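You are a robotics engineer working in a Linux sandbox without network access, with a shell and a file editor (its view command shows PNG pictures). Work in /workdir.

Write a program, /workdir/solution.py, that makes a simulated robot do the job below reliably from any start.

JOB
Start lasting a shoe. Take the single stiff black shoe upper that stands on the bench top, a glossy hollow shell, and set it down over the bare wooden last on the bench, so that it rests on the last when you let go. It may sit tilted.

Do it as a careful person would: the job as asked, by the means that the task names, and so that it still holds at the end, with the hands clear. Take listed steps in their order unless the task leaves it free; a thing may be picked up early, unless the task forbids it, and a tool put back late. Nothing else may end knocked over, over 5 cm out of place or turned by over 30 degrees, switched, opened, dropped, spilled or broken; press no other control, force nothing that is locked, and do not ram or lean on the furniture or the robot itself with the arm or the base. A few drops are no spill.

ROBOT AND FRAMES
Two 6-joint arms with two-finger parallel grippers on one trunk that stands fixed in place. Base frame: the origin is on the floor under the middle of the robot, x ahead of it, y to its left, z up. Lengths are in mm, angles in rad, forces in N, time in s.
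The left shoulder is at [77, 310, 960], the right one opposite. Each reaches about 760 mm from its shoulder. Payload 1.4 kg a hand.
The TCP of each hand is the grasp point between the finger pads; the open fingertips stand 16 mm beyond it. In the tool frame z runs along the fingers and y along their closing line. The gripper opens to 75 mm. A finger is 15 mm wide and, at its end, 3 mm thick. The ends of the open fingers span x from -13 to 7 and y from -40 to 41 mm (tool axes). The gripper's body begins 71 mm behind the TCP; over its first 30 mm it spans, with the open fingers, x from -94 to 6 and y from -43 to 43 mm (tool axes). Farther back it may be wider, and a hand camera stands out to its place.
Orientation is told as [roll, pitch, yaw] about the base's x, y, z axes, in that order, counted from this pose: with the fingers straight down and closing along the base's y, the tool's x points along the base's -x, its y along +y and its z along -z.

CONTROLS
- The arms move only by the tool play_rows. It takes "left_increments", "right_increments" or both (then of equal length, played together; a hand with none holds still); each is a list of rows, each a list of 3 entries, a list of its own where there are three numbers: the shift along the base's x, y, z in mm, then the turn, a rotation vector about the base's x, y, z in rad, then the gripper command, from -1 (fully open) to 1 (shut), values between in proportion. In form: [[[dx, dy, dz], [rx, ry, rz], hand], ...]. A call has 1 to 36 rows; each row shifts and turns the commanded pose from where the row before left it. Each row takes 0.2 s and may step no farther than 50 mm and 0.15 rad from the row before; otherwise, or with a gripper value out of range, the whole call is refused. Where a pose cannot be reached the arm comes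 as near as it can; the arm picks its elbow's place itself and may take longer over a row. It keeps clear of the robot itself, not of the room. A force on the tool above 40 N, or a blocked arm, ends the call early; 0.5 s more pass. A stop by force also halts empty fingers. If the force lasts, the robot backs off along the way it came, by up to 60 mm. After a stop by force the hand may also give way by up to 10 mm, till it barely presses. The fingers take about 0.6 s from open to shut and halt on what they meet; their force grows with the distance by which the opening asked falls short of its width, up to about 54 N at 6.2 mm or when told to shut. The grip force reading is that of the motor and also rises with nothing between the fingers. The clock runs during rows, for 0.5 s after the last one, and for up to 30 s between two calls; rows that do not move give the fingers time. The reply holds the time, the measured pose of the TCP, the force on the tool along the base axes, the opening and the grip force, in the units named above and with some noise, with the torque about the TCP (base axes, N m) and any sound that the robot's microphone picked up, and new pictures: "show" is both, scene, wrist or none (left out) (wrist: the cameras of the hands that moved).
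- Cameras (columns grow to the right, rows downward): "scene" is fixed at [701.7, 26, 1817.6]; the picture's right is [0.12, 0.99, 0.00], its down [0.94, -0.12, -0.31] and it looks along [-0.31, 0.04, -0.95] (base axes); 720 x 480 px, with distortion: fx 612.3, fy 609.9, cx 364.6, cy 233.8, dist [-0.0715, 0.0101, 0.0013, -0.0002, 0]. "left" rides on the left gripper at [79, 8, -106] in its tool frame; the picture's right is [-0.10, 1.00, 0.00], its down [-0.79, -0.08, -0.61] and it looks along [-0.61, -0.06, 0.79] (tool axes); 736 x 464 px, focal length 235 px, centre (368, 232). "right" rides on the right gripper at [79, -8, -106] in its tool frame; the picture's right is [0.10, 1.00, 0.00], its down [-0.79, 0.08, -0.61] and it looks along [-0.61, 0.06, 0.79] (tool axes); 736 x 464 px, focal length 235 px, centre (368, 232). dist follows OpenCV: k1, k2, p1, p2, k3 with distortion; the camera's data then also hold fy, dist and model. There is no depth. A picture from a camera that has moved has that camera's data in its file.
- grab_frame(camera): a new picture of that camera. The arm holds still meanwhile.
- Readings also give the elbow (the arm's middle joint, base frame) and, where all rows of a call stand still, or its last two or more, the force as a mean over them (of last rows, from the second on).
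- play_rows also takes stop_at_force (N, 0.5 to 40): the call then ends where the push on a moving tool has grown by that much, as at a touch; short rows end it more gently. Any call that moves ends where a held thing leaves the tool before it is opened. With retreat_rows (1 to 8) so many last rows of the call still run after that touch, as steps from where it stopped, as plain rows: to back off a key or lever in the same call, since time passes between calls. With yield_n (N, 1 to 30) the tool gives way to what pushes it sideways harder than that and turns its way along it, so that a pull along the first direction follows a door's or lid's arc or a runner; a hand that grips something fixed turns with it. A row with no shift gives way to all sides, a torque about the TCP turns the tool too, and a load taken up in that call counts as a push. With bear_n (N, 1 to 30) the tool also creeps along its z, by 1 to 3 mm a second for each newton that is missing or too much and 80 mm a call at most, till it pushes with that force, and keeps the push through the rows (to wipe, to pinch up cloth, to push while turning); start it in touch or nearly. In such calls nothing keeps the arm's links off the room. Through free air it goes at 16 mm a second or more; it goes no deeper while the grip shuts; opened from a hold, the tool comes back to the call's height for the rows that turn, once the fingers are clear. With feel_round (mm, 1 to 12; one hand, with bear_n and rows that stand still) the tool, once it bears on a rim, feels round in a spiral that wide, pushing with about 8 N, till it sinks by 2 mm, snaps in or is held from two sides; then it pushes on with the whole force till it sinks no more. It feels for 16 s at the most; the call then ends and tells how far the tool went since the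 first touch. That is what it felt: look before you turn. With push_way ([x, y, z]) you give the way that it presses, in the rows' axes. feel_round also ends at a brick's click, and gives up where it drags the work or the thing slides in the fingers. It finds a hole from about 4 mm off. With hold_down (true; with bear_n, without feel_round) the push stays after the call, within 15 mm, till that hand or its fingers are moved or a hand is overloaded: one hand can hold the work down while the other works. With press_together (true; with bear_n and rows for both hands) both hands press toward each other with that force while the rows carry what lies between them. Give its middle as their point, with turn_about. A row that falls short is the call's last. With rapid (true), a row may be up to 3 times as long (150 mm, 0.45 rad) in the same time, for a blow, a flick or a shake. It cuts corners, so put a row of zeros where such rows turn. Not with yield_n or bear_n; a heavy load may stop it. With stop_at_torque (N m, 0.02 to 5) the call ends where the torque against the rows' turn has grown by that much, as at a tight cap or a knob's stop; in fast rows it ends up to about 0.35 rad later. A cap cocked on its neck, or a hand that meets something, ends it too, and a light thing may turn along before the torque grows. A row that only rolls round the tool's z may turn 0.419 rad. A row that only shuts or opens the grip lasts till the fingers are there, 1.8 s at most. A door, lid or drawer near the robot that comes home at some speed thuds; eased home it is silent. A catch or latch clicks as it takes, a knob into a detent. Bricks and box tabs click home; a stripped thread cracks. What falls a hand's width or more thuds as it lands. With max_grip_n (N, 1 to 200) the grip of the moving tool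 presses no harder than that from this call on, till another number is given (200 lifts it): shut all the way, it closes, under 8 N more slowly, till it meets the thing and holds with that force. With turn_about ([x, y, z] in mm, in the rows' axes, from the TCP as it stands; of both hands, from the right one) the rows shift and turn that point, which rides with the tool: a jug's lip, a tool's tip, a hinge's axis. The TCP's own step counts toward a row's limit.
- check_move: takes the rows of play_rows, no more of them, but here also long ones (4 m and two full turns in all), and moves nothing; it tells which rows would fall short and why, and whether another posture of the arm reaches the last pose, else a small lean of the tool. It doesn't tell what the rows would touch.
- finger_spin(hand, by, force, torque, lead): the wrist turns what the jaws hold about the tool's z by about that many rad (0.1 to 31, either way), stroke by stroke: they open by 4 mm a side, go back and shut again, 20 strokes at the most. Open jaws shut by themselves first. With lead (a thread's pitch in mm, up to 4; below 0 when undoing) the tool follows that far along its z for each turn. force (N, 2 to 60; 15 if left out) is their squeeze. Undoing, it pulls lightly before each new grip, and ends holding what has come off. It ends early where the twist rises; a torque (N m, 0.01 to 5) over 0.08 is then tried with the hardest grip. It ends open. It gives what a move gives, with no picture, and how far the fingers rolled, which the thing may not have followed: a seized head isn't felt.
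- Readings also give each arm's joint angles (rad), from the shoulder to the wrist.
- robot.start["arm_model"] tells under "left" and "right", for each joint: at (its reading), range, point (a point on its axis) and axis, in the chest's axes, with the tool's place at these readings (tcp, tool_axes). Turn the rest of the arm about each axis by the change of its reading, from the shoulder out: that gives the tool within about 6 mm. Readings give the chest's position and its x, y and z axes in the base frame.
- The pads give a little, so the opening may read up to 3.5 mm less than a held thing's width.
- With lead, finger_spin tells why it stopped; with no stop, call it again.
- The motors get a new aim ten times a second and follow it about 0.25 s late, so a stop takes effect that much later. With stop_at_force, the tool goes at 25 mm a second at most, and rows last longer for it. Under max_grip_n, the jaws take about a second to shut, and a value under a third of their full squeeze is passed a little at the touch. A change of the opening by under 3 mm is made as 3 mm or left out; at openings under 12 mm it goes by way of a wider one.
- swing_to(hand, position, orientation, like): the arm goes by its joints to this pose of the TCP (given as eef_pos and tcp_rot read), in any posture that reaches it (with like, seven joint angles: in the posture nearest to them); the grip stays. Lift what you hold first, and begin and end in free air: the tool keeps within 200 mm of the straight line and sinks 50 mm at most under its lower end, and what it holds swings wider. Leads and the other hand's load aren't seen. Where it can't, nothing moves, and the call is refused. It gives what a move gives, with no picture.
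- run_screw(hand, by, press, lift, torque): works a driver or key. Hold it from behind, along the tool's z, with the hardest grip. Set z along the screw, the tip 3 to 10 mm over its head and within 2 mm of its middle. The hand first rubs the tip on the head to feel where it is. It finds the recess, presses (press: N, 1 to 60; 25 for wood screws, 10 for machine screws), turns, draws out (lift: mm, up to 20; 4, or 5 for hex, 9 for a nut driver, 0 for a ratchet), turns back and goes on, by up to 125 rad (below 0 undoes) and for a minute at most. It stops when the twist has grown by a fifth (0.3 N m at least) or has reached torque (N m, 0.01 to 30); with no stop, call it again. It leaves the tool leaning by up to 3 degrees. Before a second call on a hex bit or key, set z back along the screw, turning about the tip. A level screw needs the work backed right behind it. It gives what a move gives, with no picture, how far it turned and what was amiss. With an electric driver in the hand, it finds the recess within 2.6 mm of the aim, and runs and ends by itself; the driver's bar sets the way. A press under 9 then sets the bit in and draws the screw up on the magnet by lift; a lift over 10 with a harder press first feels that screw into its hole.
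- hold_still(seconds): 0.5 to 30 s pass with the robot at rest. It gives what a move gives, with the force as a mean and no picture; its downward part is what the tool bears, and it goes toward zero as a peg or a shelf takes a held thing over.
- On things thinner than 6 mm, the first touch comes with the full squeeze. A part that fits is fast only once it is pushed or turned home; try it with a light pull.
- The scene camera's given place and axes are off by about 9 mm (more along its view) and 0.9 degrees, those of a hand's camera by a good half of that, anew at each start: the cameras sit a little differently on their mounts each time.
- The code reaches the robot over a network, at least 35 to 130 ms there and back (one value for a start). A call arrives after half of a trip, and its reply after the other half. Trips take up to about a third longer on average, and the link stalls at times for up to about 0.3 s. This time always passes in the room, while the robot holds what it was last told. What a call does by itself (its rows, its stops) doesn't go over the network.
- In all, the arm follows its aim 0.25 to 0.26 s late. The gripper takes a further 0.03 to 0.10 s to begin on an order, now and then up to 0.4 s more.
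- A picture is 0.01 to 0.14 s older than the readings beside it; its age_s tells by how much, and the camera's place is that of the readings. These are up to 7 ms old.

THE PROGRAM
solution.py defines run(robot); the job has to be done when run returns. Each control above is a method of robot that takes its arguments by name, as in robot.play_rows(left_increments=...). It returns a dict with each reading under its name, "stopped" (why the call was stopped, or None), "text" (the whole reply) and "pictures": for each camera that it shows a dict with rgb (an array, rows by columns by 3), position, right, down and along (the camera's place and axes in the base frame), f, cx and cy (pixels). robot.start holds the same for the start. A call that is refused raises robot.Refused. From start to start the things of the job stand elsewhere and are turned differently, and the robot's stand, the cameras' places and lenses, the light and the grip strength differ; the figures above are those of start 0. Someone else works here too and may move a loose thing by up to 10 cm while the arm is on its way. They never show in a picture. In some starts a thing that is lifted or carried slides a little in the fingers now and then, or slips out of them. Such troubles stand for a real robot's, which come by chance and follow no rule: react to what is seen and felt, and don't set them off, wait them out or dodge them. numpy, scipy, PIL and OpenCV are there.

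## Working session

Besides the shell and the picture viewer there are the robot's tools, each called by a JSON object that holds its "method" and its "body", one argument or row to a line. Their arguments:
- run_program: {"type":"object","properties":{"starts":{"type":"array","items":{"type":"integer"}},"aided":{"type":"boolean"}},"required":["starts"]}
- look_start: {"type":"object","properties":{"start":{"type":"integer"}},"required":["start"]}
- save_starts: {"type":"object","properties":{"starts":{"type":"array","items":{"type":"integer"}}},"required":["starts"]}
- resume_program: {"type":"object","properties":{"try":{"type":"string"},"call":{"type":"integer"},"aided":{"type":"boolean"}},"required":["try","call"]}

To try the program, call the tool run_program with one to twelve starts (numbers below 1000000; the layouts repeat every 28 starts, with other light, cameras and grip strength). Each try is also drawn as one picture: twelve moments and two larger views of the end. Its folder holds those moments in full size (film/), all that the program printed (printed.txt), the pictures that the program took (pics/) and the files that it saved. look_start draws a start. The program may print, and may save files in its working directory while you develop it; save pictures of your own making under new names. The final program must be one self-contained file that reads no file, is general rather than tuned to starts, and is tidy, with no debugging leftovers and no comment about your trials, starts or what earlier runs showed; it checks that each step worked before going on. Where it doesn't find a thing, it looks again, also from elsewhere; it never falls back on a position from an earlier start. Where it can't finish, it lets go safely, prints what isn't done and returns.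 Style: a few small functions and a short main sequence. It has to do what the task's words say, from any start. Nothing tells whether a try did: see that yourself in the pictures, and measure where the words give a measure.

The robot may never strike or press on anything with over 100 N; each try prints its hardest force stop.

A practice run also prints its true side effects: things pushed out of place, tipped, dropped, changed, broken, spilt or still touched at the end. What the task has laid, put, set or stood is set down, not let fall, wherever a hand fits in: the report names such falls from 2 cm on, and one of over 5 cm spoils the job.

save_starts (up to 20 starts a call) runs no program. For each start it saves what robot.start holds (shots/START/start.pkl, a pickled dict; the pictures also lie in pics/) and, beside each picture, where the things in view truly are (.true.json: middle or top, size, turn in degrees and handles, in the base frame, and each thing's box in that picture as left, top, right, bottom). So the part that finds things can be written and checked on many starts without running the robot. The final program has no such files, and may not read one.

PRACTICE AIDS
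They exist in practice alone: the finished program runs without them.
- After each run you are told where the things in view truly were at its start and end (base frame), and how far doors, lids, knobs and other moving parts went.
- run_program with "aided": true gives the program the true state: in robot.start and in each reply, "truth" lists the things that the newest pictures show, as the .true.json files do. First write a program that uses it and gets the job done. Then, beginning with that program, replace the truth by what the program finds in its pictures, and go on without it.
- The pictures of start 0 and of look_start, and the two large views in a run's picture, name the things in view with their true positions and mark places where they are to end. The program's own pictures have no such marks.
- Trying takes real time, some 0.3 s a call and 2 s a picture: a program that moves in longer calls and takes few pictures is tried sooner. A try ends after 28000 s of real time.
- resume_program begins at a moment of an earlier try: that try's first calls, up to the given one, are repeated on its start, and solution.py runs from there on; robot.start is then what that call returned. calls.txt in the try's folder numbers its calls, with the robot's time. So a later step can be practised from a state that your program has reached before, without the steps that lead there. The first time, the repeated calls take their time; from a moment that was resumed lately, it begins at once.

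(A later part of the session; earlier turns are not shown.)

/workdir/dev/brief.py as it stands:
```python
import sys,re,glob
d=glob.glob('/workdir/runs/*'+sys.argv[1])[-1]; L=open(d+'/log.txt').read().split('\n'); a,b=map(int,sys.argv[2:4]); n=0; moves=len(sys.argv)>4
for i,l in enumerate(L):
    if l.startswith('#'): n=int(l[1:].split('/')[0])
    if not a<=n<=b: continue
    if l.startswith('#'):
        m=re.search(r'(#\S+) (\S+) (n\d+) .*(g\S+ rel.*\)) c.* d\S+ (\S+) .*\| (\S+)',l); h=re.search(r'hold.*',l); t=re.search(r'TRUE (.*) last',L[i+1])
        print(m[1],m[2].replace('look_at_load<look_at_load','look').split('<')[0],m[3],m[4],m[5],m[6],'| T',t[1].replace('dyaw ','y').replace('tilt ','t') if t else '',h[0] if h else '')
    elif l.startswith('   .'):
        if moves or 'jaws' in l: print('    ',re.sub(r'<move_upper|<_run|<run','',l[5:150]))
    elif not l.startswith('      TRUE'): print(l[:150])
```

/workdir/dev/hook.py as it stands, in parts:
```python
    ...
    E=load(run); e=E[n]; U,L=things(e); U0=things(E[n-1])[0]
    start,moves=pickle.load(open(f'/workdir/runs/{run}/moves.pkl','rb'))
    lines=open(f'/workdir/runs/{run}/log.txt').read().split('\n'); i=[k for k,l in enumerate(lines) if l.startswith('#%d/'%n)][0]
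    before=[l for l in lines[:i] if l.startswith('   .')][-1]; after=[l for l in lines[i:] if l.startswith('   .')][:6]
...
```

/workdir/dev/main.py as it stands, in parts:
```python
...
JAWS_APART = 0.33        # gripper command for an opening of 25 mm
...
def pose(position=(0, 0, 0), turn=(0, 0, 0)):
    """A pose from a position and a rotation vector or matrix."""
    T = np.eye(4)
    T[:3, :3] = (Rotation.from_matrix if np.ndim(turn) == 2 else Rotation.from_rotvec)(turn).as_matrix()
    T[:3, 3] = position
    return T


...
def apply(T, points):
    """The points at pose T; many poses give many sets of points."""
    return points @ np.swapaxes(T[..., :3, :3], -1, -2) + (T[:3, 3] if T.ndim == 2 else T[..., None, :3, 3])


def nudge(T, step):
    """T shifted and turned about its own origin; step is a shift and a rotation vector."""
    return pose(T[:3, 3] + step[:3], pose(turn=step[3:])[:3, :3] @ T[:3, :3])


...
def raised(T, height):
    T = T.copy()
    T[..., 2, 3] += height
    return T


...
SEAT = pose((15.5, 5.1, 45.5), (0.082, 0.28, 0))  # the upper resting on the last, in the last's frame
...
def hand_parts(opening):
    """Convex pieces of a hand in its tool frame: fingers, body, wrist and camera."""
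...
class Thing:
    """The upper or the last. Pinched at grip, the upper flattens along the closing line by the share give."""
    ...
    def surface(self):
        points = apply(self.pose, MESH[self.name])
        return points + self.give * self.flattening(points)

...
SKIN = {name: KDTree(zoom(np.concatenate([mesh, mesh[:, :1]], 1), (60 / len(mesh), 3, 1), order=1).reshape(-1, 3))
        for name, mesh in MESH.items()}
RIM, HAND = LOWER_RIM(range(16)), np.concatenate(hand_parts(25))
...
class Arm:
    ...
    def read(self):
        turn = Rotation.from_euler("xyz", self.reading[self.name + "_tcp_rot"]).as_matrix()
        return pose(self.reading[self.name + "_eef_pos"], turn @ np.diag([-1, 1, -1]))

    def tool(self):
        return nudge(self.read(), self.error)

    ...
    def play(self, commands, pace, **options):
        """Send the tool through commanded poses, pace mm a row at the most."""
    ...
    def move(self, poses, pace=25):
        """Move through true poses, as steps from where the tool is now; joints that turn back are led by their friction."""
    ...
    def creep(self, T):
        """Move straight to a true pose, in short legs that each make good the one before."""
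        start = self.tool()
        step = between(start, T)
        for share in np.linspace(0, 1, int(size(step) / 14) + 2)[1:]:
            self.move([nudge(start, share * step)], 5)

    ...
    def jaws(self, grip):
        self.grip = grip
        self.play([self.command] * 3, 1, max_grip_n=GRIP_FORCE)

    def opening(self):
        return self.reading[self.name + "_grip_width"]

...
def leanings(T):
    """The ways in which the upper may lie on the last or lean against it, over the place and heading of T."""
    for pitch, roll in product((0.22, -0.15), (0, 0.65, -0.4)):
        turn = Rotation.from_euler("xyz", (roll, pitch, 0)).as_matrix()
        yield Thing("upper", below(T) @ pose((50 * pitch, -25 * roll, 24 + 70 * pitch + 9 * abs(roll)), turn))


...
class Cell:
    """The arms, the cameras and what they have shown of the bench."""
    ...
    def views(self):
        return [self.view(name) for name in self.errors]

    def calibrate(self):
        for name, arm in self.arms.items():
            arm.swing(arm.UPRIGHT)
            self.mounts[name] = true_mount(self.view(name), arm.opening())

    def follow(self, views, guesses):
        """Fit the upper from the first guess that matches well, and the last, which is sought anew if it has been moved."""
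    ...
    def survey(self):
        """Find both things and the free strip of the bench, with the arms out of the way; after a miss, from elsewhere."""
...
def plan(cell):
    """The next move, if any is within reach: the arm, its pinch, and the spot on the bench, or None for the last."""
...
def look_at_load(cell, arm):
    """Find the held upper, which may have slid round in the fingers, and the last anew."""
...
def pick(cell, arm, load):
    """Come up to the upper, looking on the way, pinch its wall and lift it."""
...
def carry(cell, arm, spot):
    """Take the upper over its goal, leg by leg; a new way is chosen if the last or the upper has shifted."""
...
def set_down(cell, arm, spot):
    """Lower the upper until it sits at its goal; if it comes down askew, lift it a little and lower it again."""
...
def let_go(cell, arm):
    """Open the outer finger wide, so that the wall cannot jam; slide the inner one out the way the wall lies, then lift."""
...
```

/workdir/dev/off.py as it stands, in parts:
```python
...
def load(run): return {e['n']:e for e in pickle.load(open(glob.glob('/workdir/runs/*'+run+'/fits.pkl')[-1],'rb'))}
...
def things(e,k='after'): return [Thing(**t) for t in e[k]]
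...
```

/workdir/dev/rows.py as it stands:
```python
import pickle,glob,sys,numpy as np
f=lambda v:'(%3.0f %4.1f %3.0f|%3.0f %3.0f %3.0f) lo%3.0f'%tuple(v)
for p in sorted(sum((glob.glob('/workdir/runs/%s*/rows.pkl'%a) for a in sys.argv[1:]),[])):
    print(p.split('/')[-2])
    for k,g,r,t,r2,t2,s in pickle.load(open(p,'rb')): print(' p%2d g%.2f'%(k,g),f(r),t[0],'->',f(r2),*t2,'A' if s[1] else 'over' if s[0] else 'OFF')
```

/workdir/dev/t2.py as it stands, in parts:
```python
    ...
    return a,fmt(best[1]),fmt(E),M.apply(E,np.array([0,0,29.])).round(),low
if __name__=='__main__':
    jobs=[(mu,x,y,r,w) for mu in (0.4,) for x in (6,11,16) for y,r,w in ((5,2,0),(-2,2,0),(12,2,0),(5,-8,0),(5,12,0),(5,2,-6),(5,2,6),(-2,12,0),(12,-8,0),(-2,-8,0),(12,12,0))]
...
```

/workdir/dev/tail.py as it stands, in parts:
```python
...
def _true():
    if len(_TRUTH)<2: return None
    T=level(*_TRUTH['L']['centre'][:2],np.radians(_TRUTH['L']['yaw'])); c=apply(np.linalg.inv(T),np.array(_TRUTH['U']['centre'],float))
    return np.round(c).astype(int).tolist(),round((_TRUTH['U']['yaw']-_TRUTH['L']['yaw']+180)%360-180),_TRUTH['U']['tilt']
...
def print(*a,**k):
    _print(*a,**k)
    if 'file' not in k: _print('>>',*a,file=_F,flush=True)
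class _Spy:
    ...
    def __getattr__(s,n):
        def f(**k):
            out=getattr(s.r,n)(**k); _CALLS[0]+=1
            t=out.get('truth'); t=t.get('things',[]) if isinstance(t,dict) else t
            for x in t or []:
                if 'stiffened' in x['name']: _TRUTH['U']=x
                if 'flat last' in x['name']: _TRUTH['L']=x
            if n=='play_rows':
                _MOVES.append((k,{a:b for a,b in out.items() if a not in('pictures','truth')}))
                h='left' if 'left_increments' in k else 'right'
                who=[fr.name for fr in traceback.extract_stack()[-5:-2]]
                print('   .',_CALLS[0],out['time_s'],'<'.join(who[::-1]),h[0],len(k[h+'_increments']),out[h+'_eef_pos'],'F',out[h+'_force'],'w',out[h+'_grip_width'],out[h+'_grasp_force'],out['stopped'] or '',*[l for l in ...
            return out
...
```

{"method": "run_program", "body": {
  "starts": [84,86,87,91,92,94,96,97,100,101],
  "aided": true
}}

```text
start 84: the program ran to its end; ended at 536 s after 476 calls; force stops 0; side effects: none; picture: runs/026_start84/film.png
truly, at the start (base frame, mm): stiffened upper middle [503.0, 181.0, 829.0], turned 149.0 degrees; right-foot square-toed flat last middle [458.0, -217.0, 839.0], turned 107.0 degrees
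truly, at the end (base frame, mm): stiffened upper middle [426.0, -188.0, 862.0], turned 102.0 degrees; right-foot square-toed flat last middle [458.0, -217.0, 839.0], turned 106.0 degrees
truly, parts that move: bench stove knob turns from 0 (shut) to 150 (open) degrees: 0 at the start, 0 to 0 on the way, 0 at the end; pincer handle turns from 0 (shut) to 42 (open) degrees: 10 at the start, 10 to 10 on the way, 10 at the end; heel tack slides from 0 (shut) to 10 (open) mm: 0 at the start, 0 to 0 on the way, 0 at the end

start 86: the program ran to its end; ended at 349 s after 281 calls; force stops 0; side effects: upper stack on the floor; upper stack was dropped, not set down; picture: runs/026_start86/film.png
truly, at the start (base frame, mm): stiffened upper middle [502.0, 130.0, 829.0], turned -7.0 degrees; right-foot square-toed flat last middle [455.0, -223.0, 839.0], turned 108.0 degrees; lasting margin middle [721.0, -102.0, 901.0], its own corners [[790.0, -63.0, 887.0], [672.0, -78.0, 915.0], [672.0, -131.0, 916.0], [790.0, -131.0, 887.0]], 49% lying open; lasting margin middle [721.0, -248.0, 900.0], its own corners [[790.0, -220.0, 887.0], [672.0, -219.0, 914.0], [672.0, -272.0, 914.0], [790.0, -288.0, 887.0]], 44% lying open
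truly, at the end (base frame, mm): stiffened upper middle [243.0, -306.0, 16.0], turned -28.0 degrees; right-foot square-toed flat last middle [455.0, -223.0, 839.0], turned 108.0 degrees
truly, parts that move: bench stove knob turns from 0 (shut) to 150 (open) degrees: 0 at the start, 0 to 0 on the way, 0 at the end; pincer handle turns from 0 (shut) to 42 (open) degrees: 10 at the start, 10 to 10 on the way, 10 at the end

start 87: the program ran to its end; ended at 549 s after 477 calls; force stops 0; side effects: none; picture: runs/026_start87/film.png
truly, at the start (base frame, mm): stiffened upper middle [530.0, 177.0, 829.0], turned 114.0 degrees; right-foot square-toed flat last middle [546.0, -48.0, 839.0], turned -178.0 degrees; lasting margin middle [771.0, -148.0, 900.0], its own corners [[840.0, -120.0, 887.0], [722.0, -119.0, 914.0], [722.0, -172.0, 914.0], [840.0, -187.0, 887.0]], 44% lying open; pincer handle middle [830.0, -285.0, 809.0], turned to 10.0 degrees (shut 0.0, open 42.0); pincers middle [828.0, -306.0, 809.0], turned 9.0 degrees
truly, at the end (base frame, mm): stiffened upper middle [520.0, -52.0, 868.0], turned -175.0 degrees; right-foot square-toed flat last middle [546.0, -48.0, 839.0], turned -178.0 degrees
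truly, parts that move: pincer handle turns from 0 (shut) to 42 (open) degrees: 10 at the start, 10 to 10 on the way, 10 at the end; bench stove knob turns from 0 (shut) to 150 (open) degrees: 0 at the start, 0 to 0 on the way, 0 at the end

start 91: the program ran to its end; ended at 354 s after 298 calls; force stops 0; side effects: none; picture: runs/026_start91/film.png
truly, at the start (base frame, mm): stiffened upper middle [557.0, 26.0, 829.0], turned 97.0 degrees; right-foot square-toed flat last middle [528.0, -277.0, 839.0], turned 138.0 degrees
truly, at the end (base frame, mm): stiffened upper middle [507.0, -315.0, 841.0], turned 134.0 degrees; right-foot square-toed flat last middle [501.0, -300.0, 839.0], turned 132.0 degrees
truly, parts that move: pincer handle turns from 0 (shut) to 42 (open) degrees: 10 at the start, 10 to 10 on the way, 10 at the end

start 92: the program ran to its end; ended at 618 s after 562 calls; force stops 0; side effects: none; picture: runs/026_start92/film.png
truly, at the start (base frame, mm): stiffened upper middle [514.0, 211.0, 829.0], turned 126.0 degrees; right-foot square-toed flat last middle [508.0, -149.0, 839.0], turned -131.0 degrees
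truly, at the end (base frame, mm): stiffened upper middle [500.0, -168.0, 869.0], turned -130.0 degrees; right-foot square-toed flat last middle [508.0, -149.0, 839.0], turned -131.0 degrees
truly, parts that move: bench stove knob turns from 0 (shut) to 150 (open) degrees: 0 at the start, 0 to 0 on the way, 0 at the end; pincer handle turns from 0 (shut) to 42 (open) degrees: 10 at the start, 10 to 10 on the way, 10 at the end; heel tack slides from 0 (shut) to 10 (open) mm: 0 at the start, 0 to 0 on the way, 0 at the end

start 94: the program ran to its end; ended at 220 s after 150 calls; force stops 0; side effects: upper stack on the floor; picture: runs/026_start94/film.png
truly, at the start (base frame, mm): stiffened upper middle [499.0, 238.0, 829.0], turned -120.0 degrees; right-foot square-toed flat last middle [471.0, -174.0, 839.0], turned 129.0 degrees
truly, at the end (base frame, mm): stiffened upper middle [361.0, -188.0, 16.0], turned -18.0 degrees; right-foot square-toed flat last middle [471.0, -174.0, 839.0], turned 129.0 degrees
truly, parts that move: bench stove knob turns from 0 (shut) to 150 (open) degrees: 0 at the start, 0 to 0 on the way, 0 at the end; pincer handle turns from 0 (shut) to 42 (open) degrees: 10 at the start, 10 to 10 on the way, 10 at the end

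start 96: the program ran to its end; ended at 200 s after 169 calls; force stops 0; side effects: none; picture: runs/026_start96/film.png
truly, at the start (base frame, mm): stiffened upper middle [553.0, 145.0, 829.0], turned 77.0 degrees; right-foot square-toed flat last middle [518.0, -128.0, 839.0], turned 103.0 degrees; lasting margin middle [721.0, -198.0, 900.0], its own corners [[790.0, -170.0, 887.0], [672.0, -169.0, 914.0], [672.0, -222.0, 914.0], [790.0, -238.0, 887.0]], 44% lying open; lasting margin middle [721.0, -52.0, 901.0], its own corners [[790.0, -13.0, 887.0], [672.0, -28.0, 915.0], [672.0, -81.0, 916.0], [790.0, -81.0, 887.0]], 49% lying open
truly, at the end (base frame, mm): stiffened upper middle [543.0, -100.0, 858.0], turned 111.0 degrees; right-foot square-toed flat last middle [518.0, -128.0, 839.0], turned 103.0 degrees
truly, parts that move: bench stove knob turns from 0 (shut) to 150 (open) degrees: 0 at the start, 0 to 0 on the way, 0 at the end; pincer handle turns from 0 (shut) to 42 (open) degrees: 10 at the start, 10 to 10 on the way, 10 at the end

start 97: the program ran to its end; ended at 578 s after 533 calls; force stops 0; side effects: none; picture: runs/026_start97/film.png
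truly, at the start (base frame, mm): stiffened upper middle [499.0, 122.0, 829.0], turned -131.0 degrees; right-foot square-toed flat last middle [502.0, -200.0, 839.0], turned -4.0 degrees
truly, at the end (base frame, mm): stiffened upper middle [528.0, -208.0, 868.0], turned -2.0 degrees; right-foot square-toed flat last middle [502.0, -200.0, 839.0], turned -4.0 degrees
truly, parts that move: bench stove knob turns from 0 (shut) to 150 (open) degrees: 0 at the start, 0 to 0 on the way, 0 at the end; pincer handle turns from 0 (shut) to 42 (open) degrees: 10 at the start, 10 to 10 on the way, 10 at the end

start 100: the program ran to its end; ended at 440 s after 381 calls; force stops 0; side effects: upper stack on the floor; upper stack was dropped, not set down; picture: runs/026_start100/film.png
truly, at the start (base frame, mm): stiffened upper middle [560.0, 295.0, 829.0], turned 96.0 degrees; right-foot square-toed flat last middle [482.0, -158.0, 839.0], turned -150.0 degrees
truly, at the end (base frame, mm): stiffened upper middle [445.0, -332.0, 29.0], turned 69.0 degrees; right-foot square-toed flat last middle [483.0, -159.0, 839.0], turned -151.0 degrees
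truly, parts that move: bench stove knob turns from 0 (shut) to 150 (open) degrees: 0 at the start, 0 to 0 on the way, 0 at the end; pincer handle turns from 0 (shut) to 42 (open) degrees: 10 at the start, 10 to 10 on the way, 10 at the end

start 101: the program ran to its end; ended at 271 s after 199 calls; force stops 0; side effects: upper stack on the floor; upper stack was dropped, not set down; picture: runs/026_start101/film.png
truly, at the start (base frame, mm): stiffened upper middle [465.0, 171.0, 829.0], turned -16.0 degrees; right-foot square-toed flat last middle [447.0, -105.0, 839.0], turned -22.0 degrees; lasting margin middle [671.0, -2.0, 901.0], its own corners [[740.0, 37.0, 887.0], [622.0, 22.0, 915.0], [622.0, -31.0, 916.0], [740.0, -30.0, 887.0]], 49% lying open; lasting margin middle [671.0, -148.0, 900.0], its own corners [[740.0, -120.0, 887.0], [622.0, -119.0, 914.0], [622.0, -172.0, 914.0], [740.0, -187.0, 887.0]], 44% lying open
truly, at the end (base frame, mm): stiffened upper middle [306.0, -81.0, 16.0], turned 78.0 degrees; right-foot square-toed flat last middle [447.0, -105.0, 839.0], turned -22.0 degrees
truly, parts that move: bench stove knob turns from 0 (shut) to 150 (open) degrees: 0 at the start, 0 to 0 on the way, 0 at the end; pincer handle turns from 0 (shut) to 42 (open) degrees: 10 at the start, 10 to 10 on the way, 10 at the end
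```

```bash
cd /workdir/dev; python3 rows.py 026 | cut -c1-120; for s in 86 94 100 101 91; do echo == $s; python3 brief.py 026_start$s 1 200 | grep -v "^ *[0-9]* [0-9.]* " | grep -B8 -m1 "Setback" | cut -c1-130 ; done;  python3 brief.py 026_start96 1 200 | grep -v "^ *[0-9]* [0-9.]* " | tail -7 | cut -c1-130
```

```text
026_start100
 p16 g0.05 ( 17  4.4  46|  6  16   2) lo 13 [26, 0, 72] -> ( 18 -15.5  34| 36  11   9) lo  0 [27, -29, 55] 10 38 over
 p16 g0.02 ( 16 -0.5  46|  8  16   1) lo 14 [24, -5, 71] -> ( 16 -11.4  40| 35  13   3) lo  2 [25, -26, 59] 5 38 over
 p15 g0.00 ( 15  4.9  45|  5  16   1) lo 12 [24, 4, 69] -> ( 15  5.2  46|  9  16   1) lo 13 [25, 1, 69] 2 20 A
026_start101
 p 1 g0.07 ( 15  4.8  45|  5  16   1) lo 12 [20, 4, 70] -> ( 17  4.2  46| 10  16   2) lo 12 [22, 0, 69] 3 20 A
026_start84
 p14 g0.00 ( 17  6.0  46|  5  15   1) lo 14 [27, 4, 70] -> ( 17  6.0  45| 12  17   1) lo 10 [28, 1, 68] 1 21 A
 p19 g0.05 ( 15 -1.3  46|  8  16   1) lo 12 [25, -4, 68] -> ( 16 -5.2  44| 28  16   3) lo  5 [26, -16, 64] 3 33 over
 p19 g0.02 ( 16  4.9  46|  5  16   1) lo 13 [25, 4, 69] -> ( 32  5.5  43|-26  16  -2) lo  5 [41, 18, 63] -2 31 over
 p19 g0.06 ( 13 -2.2  46|  8  16   0) lo 13 [24, -4, 69] -> ( 16 -4.4  44| 29  16   2) lo  4 [25, -16, 64] 2 34 over
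 p19 g0.02 ( 16  4.9  46|  5  16   0) lo 12 [25, 5, 69] -> ( 16  5.5  45|  9  17   0) lo  9 [27, 4, 68] 2 20 A
 p19 g0.00 ( 16 10.3  48|  1  16   1) lo 15 [25, 12, 71] -> ( 20 12.2  43|-26  16   1) lo  4 [27, 26, 63] 2 31 over
 p19 g0.08 ( 15  5.1  46|  5  16   1) lo 13 [25, 4, 68] -> ( 28 10.3  41|-25  16  -5) lo  4 [37, 23, 62] -4 29 over
026_start86
 p14 g0.07 ( 16  5.0  43|  5  16   1) lo 11 [27, 2, 69] -> ( 18  2.6  45| 14  17  -0) lo  9 [28, -2, 67] 2 23 A
026_start87
 p13 g0.33 ( 15  5.5  45|  4  16  -1) lo 12 [26, 10, 73] -> ( 19 15.3  40|-12  18   3) lo  4 [29, 22, 63] 4 22 over
 p12 g0.03 ( 17 -1.2  44|  9  15   1) lo 12 [28, -3, 68] -> ( 20 -2.3  44| 30  15   1) lo  5 [30, -14, 64] 3 33 over
 p16 g0.06 ( 16  6.1  45|  5  16   1) lo 12 [26, 3, 69] -> ( 16  4.5  44| 11  16   0) lo 10 [27, 1, 68] 2 21 A
 p12 g0.02 ( 15 -0.8  45|  8  16   1) lo 12 [27, -2, 68] -> ( 20 -1.2  44| 28  17   1) lo  3 [31, -12, 64] 2 33 over
 p11 g0.03 ( 16  5.9  45|  5  16   1) lo 12 [27, 6, 68] -> ( 17  7.1  46|  7  17   1) lo 11 [27, 5, 68] 2 19 A
 p16 g0.00 ( 16 11.8  45|  2  16   1) lo 13 [27, 12, 70] -> ( 18 12.6  43|-23  16   1) lo  6 [28, 24, 63] 2 28 over
 p12 g0.02 ( 15  5.2  47|  4  16   1) lo 14 [26, 5, 70] -> ( 16  5.2  45|  7  17   0) lo 10 [26, 3, 68] 3 19 A
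026_start91
 p16 g0.02 ( 16  4.0  47|  5  16  -0) lo 14 [26, 5, 69] -> ( -8  5.5  45| 12  17   5) lo  9 [28, 0, 67] 3 21 A
 p15 g0.05 ( 14 -1.9  44|  8  16   1) lo 10 [30, -4, 67] -> ( 16 -4.2  43| 19  17   1) lo  7 [30, -9, 66] 1 25 A
026_start92
 p13 g0.01 ( 16  5.9  46|  5  16   1) lo 12 [24, 5, 70] -> ( 17  7.0  44|  8  16   0) lo 10 [24, 4, 69] 2 19 A
 p10 g0.02 ( 15 -0.1  47|  9  16   1) lo 14 [22, -2, 69] -> ( 15 -3.9  46| 33  16  -1) lo  6 [21, -17, 65] 1 36 over
 p 3 g0.05 ( 14  4.8  47|  5  16   1) lo 14 [22, 4, 70] -> ( 16  5.4  47|  7  16   1) lo 14 [22, 3, 70] 3 19 A
 p10 g0.04 ( 15 11.5  47|  1  16  -1) lo 15 [22, 14, 69] -> ( 16 21.6  42|-25  15   1) lo  6 [23, 33, 61] 1 29 over
 p12 g0.01 ( 15  4.5  47|  5  16   1) lo 14 [21, 1, 70] -> ( 23  2.9  45| 28  17  -0) lo  4 [30, -10, 66] 0 33 over
 p 4 g0.11 ( 15 -0.6  45|  9  16   1) lo 13 [22, -4, 69] -> ( 13 -2.1  48| 34  16  -3) lo  6 [19, -17, 66] -2 38 over
 p15 g0.03 ( 14  5.5  46|  5  16   1) lo 13 [21, 5, 71] -> ( 13  8.6  45|  7  14  -0) lo 16 [20, 6, 69] 1 17 A
026_start96
 p15 g0.00 ( 17  4.2  45|  5  16   0) lo 13 [27, 4, 70] -> ( 17  5.7  43| 12  17   1) lo  7 [28, 1, 68] 2 21 A
026_start97
 p 1 g0.01 ( 16  4.6  45|  5  16   1) lo 12 [20, 2, 70] -> ( 18  4.2  45| 16  16   1) lo 11 [22, -3, 69] 2 22 A
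 p 1 g0.03 ( 16 10.4  48|  1  16   1) lo 16 [23, 10, 72] -> ( 24 12.9  40|-14  18   2) lo  4 [30, 20, 63] 2 23 over
 p 1 g0.05 ( 16  4.8  46|  5  16   1) lo 14 [25, 2, 69] -> ( 24  3.0  46| 30  18  -2) lo  3 [28, -10, 67] -1 34 over
 p 1 g0.03 ( 15 -0.3  46|  9  16   1) lo 12 [23, -4, 68] -> ( 19 -1.1  45| 32  16  -0) lo  3 [24, -15, 65] 1 35 over
 p 1 g0.00 ( 15  5.1  46|  5  16   1) lo 13 [24, 3, 69] -> ( 19  4.5  45| 17  16   1) lo 10 [25, -3, 68] 2 23 A
 p 1 g0.05 ( 15 -1.5  45|  8  16   1) lo 12 [23, -5, 67] -> ( 21 -4.6  44| 32  16   0) lo  4 [24, -16, 65] 2 34 over
 p 1 g0.03 ( 16  4.9  46|  5  16   1) lo 12 [24, 3, 68] -> ( 22  2.9  45| 23  16   1) lo  8 [26, -6, 68] 2 27 A
== 86
#1/9 survey n1 g0.00 rel(315 -157 -0|0 -0 -115) 0.95 0.92 | T c[321, -154, 29] y-115 t1 
PLAN left 69 (485 80 800|0 0 90) near/far 385 665
#2/15 pick n1 g0.00 rel(315 -157 0|0 -0 -115) 0.96 0.86 | T c[321, -154, 29] y-115 t1 
#3/19 pick n2 g0.00 rel(315 -164 1|0 -0 -113) 0.79 0.69 | T c[321, -154, 29] y-115 t1 
Setback the upper is not between the fingers
== 94
#10/57 look n1 g0.33 rel(14 5 57|6 16 1) 0.98 0.86 | T c[26, 5, 83] y2 t19 hold(4 4 -13|2 1 1)
#11/64 look n1 g0.32 rel(17 4 47|5 16 1) 0.98 0.88 | T c[27, 4, 74] y2 t19 hold(3 4 -12|2 1 1)
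#12/71 look n1 g0.31 rel(15 4 44|5 16 1) 1.00 0.89 | T c[27, 4, 70] y2 t18 hold(4 4 -12|2 1 1)
#13/79 caught n2 g0.00 rel(29 15 37|-9 19 2) 0.93 0.55 | T c[40, 21, 59] y3 t23 
#14/84 caught n8 g0.00 rel(41 26 24|-22 23 4) 0.76 0.75 | T c[53, 38, 43] y4 t33 
#15/89 caught n8 g0.00 rel(56 31 21|-19 31 15) 0.22 0.53 | T c[140, 85, -280] y-67 t113 
#16/93 caught n7 g0.00 rel(59 30 37|-27 18 1) 0.12 0.96 | T c[58, 94, -784] y-147 t167 
#17/100 survey n7 g0.00 rel(10 37 65|-22 14 10) 0.10 0.97 | T c[58, 94, -784] y-147 t167 
Setback the upper was not found
== 100
#49/305 look n1 g0.03 rel(15 1 46|9 16 1) 0.92 0.90 | T c[25, -1, 69] y2 t18 hold(2 2 1|-1 1 3)
#50/312 look n1 g0.03 rel(16 1 46|9 16 0) 0.92 0.84 | T c[25, 0, 69] y2 t18 hold(2 2 1|-1 0 3)
#51/319 look n1 g0.04 rel(15 -0 45|8 16 0) 0.92 0.85 | T c[25, -1, 69] y2 t18 hold(2 2 1|-1 1 3)
#52/327 caught n1 g0.00 rel(28 -4 45|34 21 -3) 0.89 0.90 | T c[37, -17, 62] y-2 t38 
#53/336 caught n7 g0.00 rel(40 -24 49|55 32 2) 0.26 0.90 | T c[52, -64, 73] y1 t55 
#54/340 caught n7 g0.00 rel(42 -28 48|55 33 3) 0.28 0.95 | T c[53, -69, 72] y0 t56 
#55/344 caught n7 g0.00 rel(44 -33 49|52 32 0) 0.30 0.98 | T c[56, -74, 74] y-1 t55 
#56/351 survey n14 g0.00 rel(-335 288 -2|-4 17 40) 0.21 0.85 | T c[117, 133, -771] y-140 t0 
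Setback the upper was not found
== 101
#17/108 look n1 g0.07 rel(12 -1 79|7 17 -0) 0.98 0.97 | T c[16, -3, 104] y1 t18 hold(-1 -2 1|0 0 -1)
#18/113 look n2 g0.07 rel(17 -1 57|9 16 1) 0.99 0.78 | T c[21, -3, 83] y1 t18 hold(-1 -2 1|0 0 -0)
#19/120 look n1 g0.07 rel(17 -1 46|8 16 0) 0.98 0.87 | T c[21, -3, 72] y1 t18 hold(-1 -2 1|-0 0 -0)
#20/128 caught n1 g0.00 rel(24 -0 41|32 15 4) 0.91 0.91 | T c[28, -14, 65] y5 t35 
#21/136 caught n7 g0.00 rel(25 -37 52|38 19 22) 0.66 0.82 | T c[36, -48, 70] y24 t42 
#22/143 caught n9 g0.00 rel(13 -51 66|29 19 17) 0.16 0.27 | T c[55, -79, 74] y41 t49 
#23/147 caught n9 g0.00 rel(15 -52 64|29 17 22) 0.18 0.25 | T c[57, -84, 74] y43 t49 
#24/154 survey n7 g0.00 rel(38 -39 87|46 25 23) 0.13 0.87 | T c[-140, -31, -784] y100 t167 
Setback the upper was not found
== 91
#35/217 look n1 g0.00 rel(17 2 98|-2 -1 -1) 0.95 0.83 | T c[23, 6, 120] y0 t3 hold(-8 -1 -7|-1 -0 -6)
#36/224 look n1 g0.00 rel(14 5 81|5 16 0) 0.99 0.91 | T c[24, 6, 100] y2 t19 hold(-8 -1 -7|-1 -0 -6)
#37/229 look n2 g0.00 rel(14 5 56|5 17 1) 0.96 0.58 | T c[25, 5, 75] y3 t19 hold(-8 -1 -7|-1 -0 -6)
#38/236 look n2 g0.04 rel(11 6 48|5 16 6) 0.97 0.61 | T c[27, 4, 67] y3 t18 hold(-7 -1 -7|-2 0 -6)
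#39/243 look n2 g0.08 rel(18 -3 46|5 16 1) 0.98 0.70 | T c[30, 4, 65] y-3 t19 hold(-7 -1 -8|-2 0 -6)
#40/250 look n2 g0.08 rel(16 3 46|5 16 0) 0.97 0.63 | T c[28, 9, 65] y-3 t19 hold(-8 -1 -8|-2 -0 -6)
#41/257 look n3 g0.10 rel(12 16 46|5 16 6) 0.97 0.54 | T c[26, 13, 65] y-2 t19 hold(-9 -1 -7|-2 -1 -5)
#42/264 look n3 g0.09 rel(-961 -246 45|4 16 -174) 0.98 0.85 | T c[29, 1, 65] y-8 t18 hold(-7 -1 -8|-3 -0 -6)
Setback the upper does not come down where it should
#23/145 pick n1 g0.00 rel(16 4 41|10 18 -0) 0.96 0.83 | T c[28, 1, 68] y2 t21 
#24/149 pick n1 g0.00 rel(17 4 42|10 17 1) 1.00 0.85 | T c[28, 1, 68] y2 t21 
Setback the upper is not between the fingers
#25/163 caught n3 g0.00 rel(12 -13 40|42 10 6) 1.00 0.91 | T c[22, -31, 58] y8 t43 
#26/169 survey n1 g0.00 rel(13 -14 40|42 10 6) 0.95 0.95 | T c[22, -31, 58] y8 t43 
PLAN None
```

```bash
cd /workdir/dev && cat > hang.py <<'E'
from off import *
import sys
def state(run,n):
    e=load(run)[n]; U,L=things(e); start,moves=pickle.load(open(f'/workdir/runs/{run}/moves.pkl','rb'))
    lines=open(f'/workdir/runs/{run}/log.txt').read().split('\n'); i=[k for k,l in enumerate(lines) if l.startswith('#%d/'%n)][0]
    b=[l for l in lines[:i] if l.startswith('   .')][-1].split(); t=float(b[2]); k,o=[m for m in moves if m[1]['time_s']==t][0]; h='left' if 'left_increments' in k else 'right'
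    R=Rotation.from_euler('xyz',o[h+'_tcp_rot']).as_matrix(); tool=nudge(pose(o[h+'_eef_pos'],R@np.diag([-1,1,-1])),e['errs'][1 if h=='left' else 2])
    return U,L,tool,o[h+'_grip_width']
def draw(U,L,tool,w,title):
    ims=[]
    for F,(a,b) in ((np.linalg.inv(L.pose),(1,2)),(np.linalg.inv(U.pose),(0,1)),(np.linalg.inv(tool),(0,2))):
        im=np.full((340,400,3),255,np.uint8); c=apply(F,U.pose[:3,3]+[0,0,45]); sg=-1 if (a,b)!=(0,2) else 1
        px=lambda P:np.round(np.c_[200+(apply(F,P)[:,a]-c[a])*1.7,200+sg*(apply(F,P)[:,b]-c[b])*1.7]).astype(np.int32)
        for ring in L.surface()[::3]: cv2.polylines(im,[px(ring)],True,(150,220,150))
        for ring,col in zip(U.surface()[[0,3]],((160,160,160),(0,0,0))): cv2.polylines(im,[px(ring)],True,col,2)
        for k,p in enumerate(hand_parts(w)[:5]): cv2.polylines(im,[cv2.convexHull(px(apply(tool,p)))],True,((0,0,255),(255,0,0),(0,0,255),(255,0,0),(200,0,200))[k])
        for k,p in enumerate(hand_parts(w)[:5]):
            S=apply(tool,np.concatenate([np.linspace(u,v,30) for u,v in combinations(p,2)])); d=SKIN['upper'].query(apply(np.linalg.inv(U.pose),S))[0]
            for q in px(S[d<3]): cv2.circle(im,tuple(map(int,q)),3,(0,160,255),-1)
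        ims.append(im)
    im=np.hstack(ims); cv2.putText(im,title,(5,15),0,.5,(0,0,0)); return im
if __name__=='__main__':
    cv2.imwrite('a.png',np.vstack([draw(*state(r.split(':')[0],int(r.split(':')[1])),r) for r in sys.argv[1:]]))
E
python3 hang.py 026_start100:51 026_start100:52 026_start101:20 026_start101:21; python3 - <<'E'
import cv2,numpy as np
ims=[cv2.imread(f'/workdir/runs/026_start{s}/o{n:02d}.jpg') for s,n in ((100,52),(100,53),(101,20),(101,21))]
c=[i[:464,1472+60:1472+700] for i in ims]
cv2.imwrite('b.png',np.vstack([np.hstack(c[:2]),np.hstack(c[2:])]))
E
```

```text
(no output)
```

View /workdir/dev/a.png

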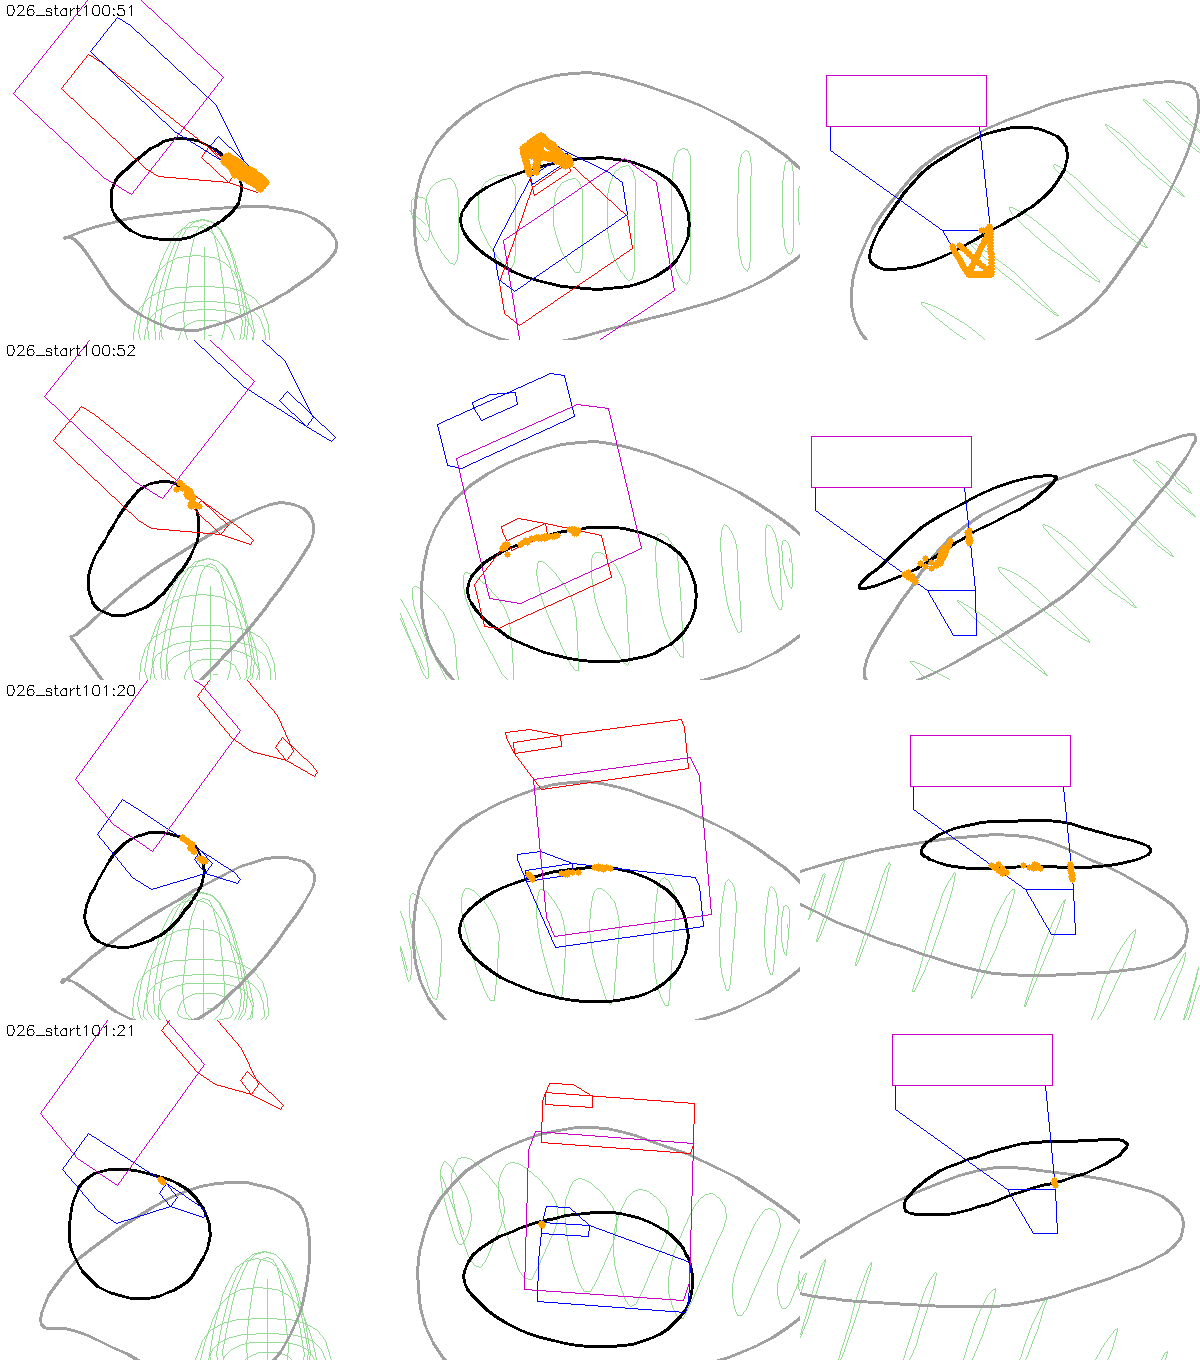

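View /workdir/dev/b.png

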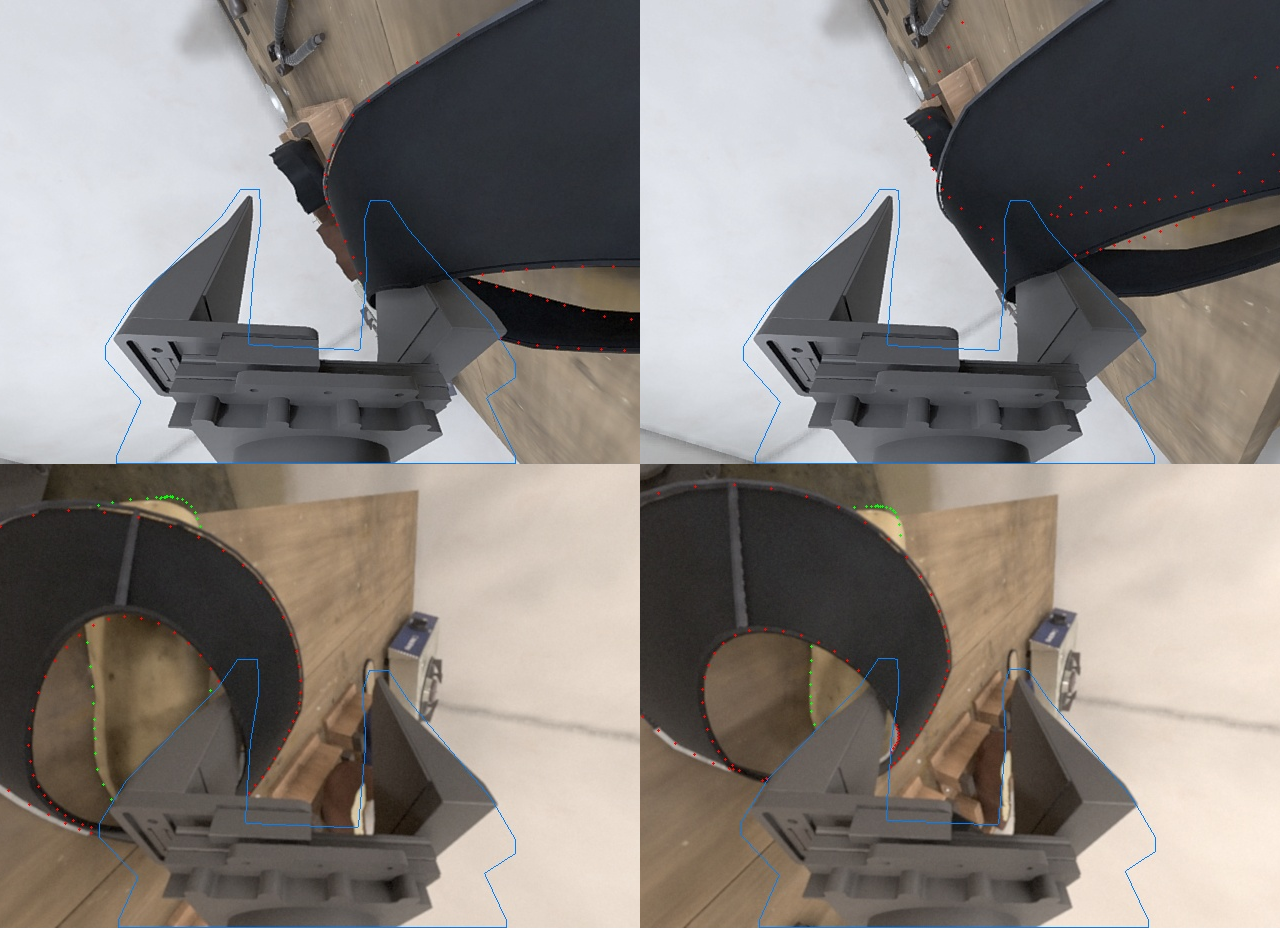

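```bash
cd /workdir/dev && cp exp.py exp_loop.py && cat > exp.py <<'E'
def _rel(cell):
    T=np.linalg.inv(cell.last.pose)@cell.upper.pose
    return np.r_[T[:3,3],Rotation.from_matrix(T[:3,:3]).as_euler('xyz',degrees=True),apply(T,RIM)[:,2].min()]
def _run(robot):
    global SEAT
    _KEEP[0]=False; SEAT=pose((13.5,5.3,45.5),(0.11,0.27,0)); S=open('stages.txt','w')
    rng=np.random.default_rng(int(os.getcwd().split('start')[-1])); cell=Cell(robot); cell.calibrate(); cell.survey()
    while True:
        arm,load,spot=plan(cell); pick(cell,arm,load); carry(cell,arm,spot)
        if spot is None: break
        set_down(cell,arm,spot); let_go(cell,arm); cell.survey()
    side=np.sign(load[1,3])
    def note(t):
        r=_rel(cell); h=np.linalg.inv(load)@np.linalg.inv(cell.upper.pose)@arm.tool()
        return '%s w%.1f/%.0f (%.0f %.1f %.0f|%.0f %.0f) %s d%.0f'%(t,arm.opening(),arm.reading[arm.name+'_grasp_force'],*r[:5],''.join(str(_true()[0]).split()),h[2,3])
    for k in (0,-2,-4,0,2,-3,0):
        cell.trim=k*side; set_down(cell,arm,None); print('side',side,'trim',cell.trim,'g%.2f'%cell.upper.give,note('held'),file=S,flush=True); held=arm.load
        for grip,force in ((1,4),(1,1.5),(0.85,15),(0.7,15),(0.55,15),(JAWS_APART,15)):
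            arm.grip=grip; arm.play([arm.command]*4,1,max_grip_n=force)
            cell.follow(cell.views(),[cell.upper if grip==1 else Thing('upper',cell.upper.pose),*leanings(cell.last.pose)])
            print('    ',note('%.2f/%.1f'%(grip,force)),file=S,flush=True)
            if abs(_rel(cell)[3]-9)>12: break
        now=np.linalg.inv(cell.upper.pose)@arm.tool(); arm.load=pose(now[:3,3],held[:3,:3])
        if (np.linalg.inv(load)@now)[2,3]<-5:
            arm.jaws(JAWS_APART); arm.creep(cell.upper.pose@load); arm.load=load
        arm.jaws(1); cell.upper=replace(cell.upper,grip=arm.load,give=0.05); arm.move([raised(arm.tool(),30)],8); look_at_load(cell,arm)
E
cat main.py tail.py exp.py > ../solution.py
```

```text
(no output)
```

{"method": "run_program", "body": {
  "starts": [84,101,92,96],
  "aided": true
}}

```text
start 84: the program ran to its end; ended at 332 s after 402 calls; force stops 0; side effects: none; picture: runs/027_start84/film.png
truly, at the start (base frame, mm): stiffened upper middle [503.0, 181.0, 829.0], turned 149.0 degrees; right-foot square-toed flat last middle [458.0, -217.0, 839.0], turned 107.0 degrees
truly, at the end (base frame, mm): stiffened upper middle [487.0, -189.0, 857.0], turned 114.0 degrees; right-foot square-toed flat last middle [459.0, -218.0, 839.0], turned 105.0 degrees; lasting margin middle [721.0, -198.0, 900.0], its own corners [[790.0, -170.0, 887.0], [672.0, -169.0, 914.0], [672.0, -222.0, 914.0], [790.0, -238.0, 887.0]], 44% lying open; lasting margin middle [721.0, -52.0, 901.0], its own corners [[790.0, -13.0, 887.0], [672.0, -28.0, 915.0], [672.0, -81.0, 916.0], [790.0, -81.0, 887.0]], 49% lying open; shoe on its last middle [790.0, -200.0, 853.0], turned 180.0 degrees; pincer handle middle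 [780.0, -335.0, 809.0], turned to 10.0 degrees (shut 0.0, open 42.0); pincers middle [778.0, -356.0, 809.0], turned 9.0 degrees; shoe on its last middle [790.0, -51.0, 853.0], turned -180.0 degrees; shoe hammer middle [825.0, -474.0, 814.0], turned -7.0 degrees; shoe on its last middle [790.0, 99.0, 853.0], turned -180.0 degrees
truly, parts that move: bench stove knob turns from 0 (shut) to 150 (open) degrees: 0 at the start, 0 to 0 on the way, 0 at the end; pincer handle turns from 0 (shut) to 42 (open) degrees: 10 at the start, 10 to 10 on the way, 10 at the end
<run_path>.Setback: the upper is not between the fingers

start 101: the program ran to its end; ended at 247 s after 375 calls; force stops 0; side effects: upper stack is still touched; picture: runs/027_start101/film.png
truly, at the start (base frame, mm): stiffened upper middle [465.0, 171.0, 829.0], turned -16.0 degrees; right-foot square-toed flat last middle [447.0, -105.0, 839.0], turned -22.0 degrees; lasting margin middle [671.0, -2.0, 901.0], its own corners [[740.0, 37.0, 887.0], [622.0, 22.0, 915.0], [622.0, -31.0, 916.0], [740.0, -30.0, 887.0]], 49% lying open; lasting margin middle [671.0, -148.0, 900.0], its own corners [[740.0, -120.0, 887.0], [622.0, -119.0, 914.0], [622.0, -172.0, 914.0], [740.0, -187.0, 887.0]], 44% lying open
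truly, at the end (base frame, mm): stiffened upper middle [463.0, -101.0, 896.0], turned -22.0 degrees; right-foot square-toed flat last middle [447.0, -105.0, 839.0], turned -22.0 degrees; lasting margin middle [671.0, -2.0, 901.0], its own corners [[740.0, 37.0, 887.0], [622.0, 22.0, 915.0], [622.0, -31.0, 916.0], [740.0, -30.0, 887.0]], 49% lying open; lasting margin middle [671.0, -148.0, 900.0], its own corners [[740.0, -120.0, 887.0], [622.0, -119.0, 914.0], [622.0, -172.0, 914.0], [740.0, -187.0, 887.0]], 44% lying open; shoe on its last middle [740.0, -1.0, 853.0], turned -180.0 degrees; shoe on its last middle [740.0, -149.0, 853.0], turned 180.0 degrees; shoe on its last middle [740.0, 149.0, 853.0], turned -180.0 degrees; pincer handle middle [730.0, -285.0, 809.0], turned to 10.0 degrees (shut 0.0, open 42.0); pincers middle [728.0, -306.0, 809.0], turned 9.0 degrees
truly, parts that move: bench stove knob turns from 0 (shut) to 150 (open) degrees: 0 at the start, 0 to 0 on the way, 0 at the end; pincer handle turns from 0 (shut) to 42 (open) degrees: 10 at the start, 10 to 10 on the way, 10 at the end

start 92: the program ran to its end; ended at 314 s after 423 calls; force stops 0; side effects: upper stack is still touched; picture: runs/027_start92/film.png
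truly, at the start (base frame, mm): stiffened upper middle [514.0, 211.0, 829.0], turned 126.0 degrees; right-foot square-toed flat last middle [508.0, -149.0, 839.0], turned -131.0 degrees
truly, at the end (base frame, mm): stiffened upper middle [502.0, -166.0, 901.0], turned -132.0 degrees; right-foot square-toed flat last middle [508.0, -149.0, 839.0], turned -130.0 degrees; lasting margin middle [721.0, -198.0, 900.0], its own corners [[790.0, -170.0, 887.0], [672.0, -169.0, 914.0], [672.0, -222.0, 914.0], [790.0, -238.0, 887.0]], 44% lying open; lasting margin middle [721.0, -52.0, 901.0], its own corners [[790.0, -13.0, 887.0], [672.0, -28.0, 915.0], [672.0, -81.0, 916.0], [790.0, -81.0, 887.0]], 49% lying open; shoe on its last middle [790.0, -200.0, 853.0], turned 180.0 degrees; shoe on its last middle [790.0, -51.0, 853.0], turned -180.0 degrees; pincer handle middle [780.0, -335.0, 809.0], turned to 10.0 degrees (shut 0.0, open 42.0); pincers middle [778.0, -356.0, 809.0], turned 9.0 degrees; shoe on its last middle [790.0, 99.0, 853.0], turned -180.0 degrees; shoe hammer middle [825.0, -474.0, 814.0], turned -7.0 degrees
truly, parts that move: bench stove knob turns from 0 (shut) to 150 (open) degrees: 0 at the start, 0 to 0 on the way, 0 at the end; pincer handle turns from 0 (shut) to 42 (open) degrees: 10 at the start, 10 to 10 on the way, 10 at the end; heel tack slides from 0 (shut) to 10 (open) mm: 0 at the start, 0 to 0 on the way, 0 at the end

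start 96: the program ran to its end; ended at 414 s after 477 calls; force stops 0; side effects: upper stack is still touched; picture: runs/027_start96/film.png
truly, at the start (base frame, mm): stiffened upper middle [553.0, 145.0, 829.0], turned 77.0 degrees; right-foot square-toed flat last middle [518.0, -128.0, 839.0], turned 103.0 degrees; lasting margin middle [721.0, -198.0, 900.0], its own corners [[790.0, -170.0, 887.0], [672.0, -169.0, 914.0], [672.0, -222.0, 914.0], [790.0, -238.0, 887.0]], 44% lying open; lasting margin middle [721.0, -52.0, 901.0], its own corners [[790.0, -13.0, 887.0], [672.0, -28.0, 915.0], [672.0, -81.0, 916.0], [790.0, -81.0, 887.0]], 49% lying open
truly, at the end (base frame, mm): stiffened upper middle [513.0, -107.0, 891.0], turned 104.0 degrees; right-foot square-toed flat last middle [518.0, -129.0, 839.0], turned 102.0 degrees; lasting margin middle [721.0, -198.0, 900.0], its own corners [[790.0, -170.0, 887.0], [672.0, -169.0, 914.0], [672.0, -222.0, 914.0], [790.0, -238.0, 887.0]], 44% lying open; lasting margin middle [721.0, -52.0, 901.0], its own corners [[790.0, -13.0, 887.0], [672.0, -28.0, 915.0], [672.0, -81.0, 916.0], [790.0, -81.0, 887.0]], 49% lying open; shoe on its last middle [790.0, -200.0, 853.0], turned 180.0 degrees; shoe on its last middle [790.0, -51.0, 853.0], turned -180.0 degrees; pincer handle middle [780.0, -335.0, 809.0], turned to 10.0 degrees (shut 0.0, open 42.0); pincers middle [778.0, -356.0, 809.0], turned 9.0 degrees; shoe on its last middle [790.0, 99.0, 853.0], turned -180.0 degrees; shoe hammer middle [825.0, -474.0, 814.0], turned -7.0 degrees
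truly, parts that move: bench stove knob turns from 0 (shut) to 150 (open) degrees: 0 at the start, 0 to 0 on the way, 0 at the end; pincer handle turns from 0 (shut) to 42 (open) degrees: 10 at the start, 10 to 10 on the way, 10 at the end
```

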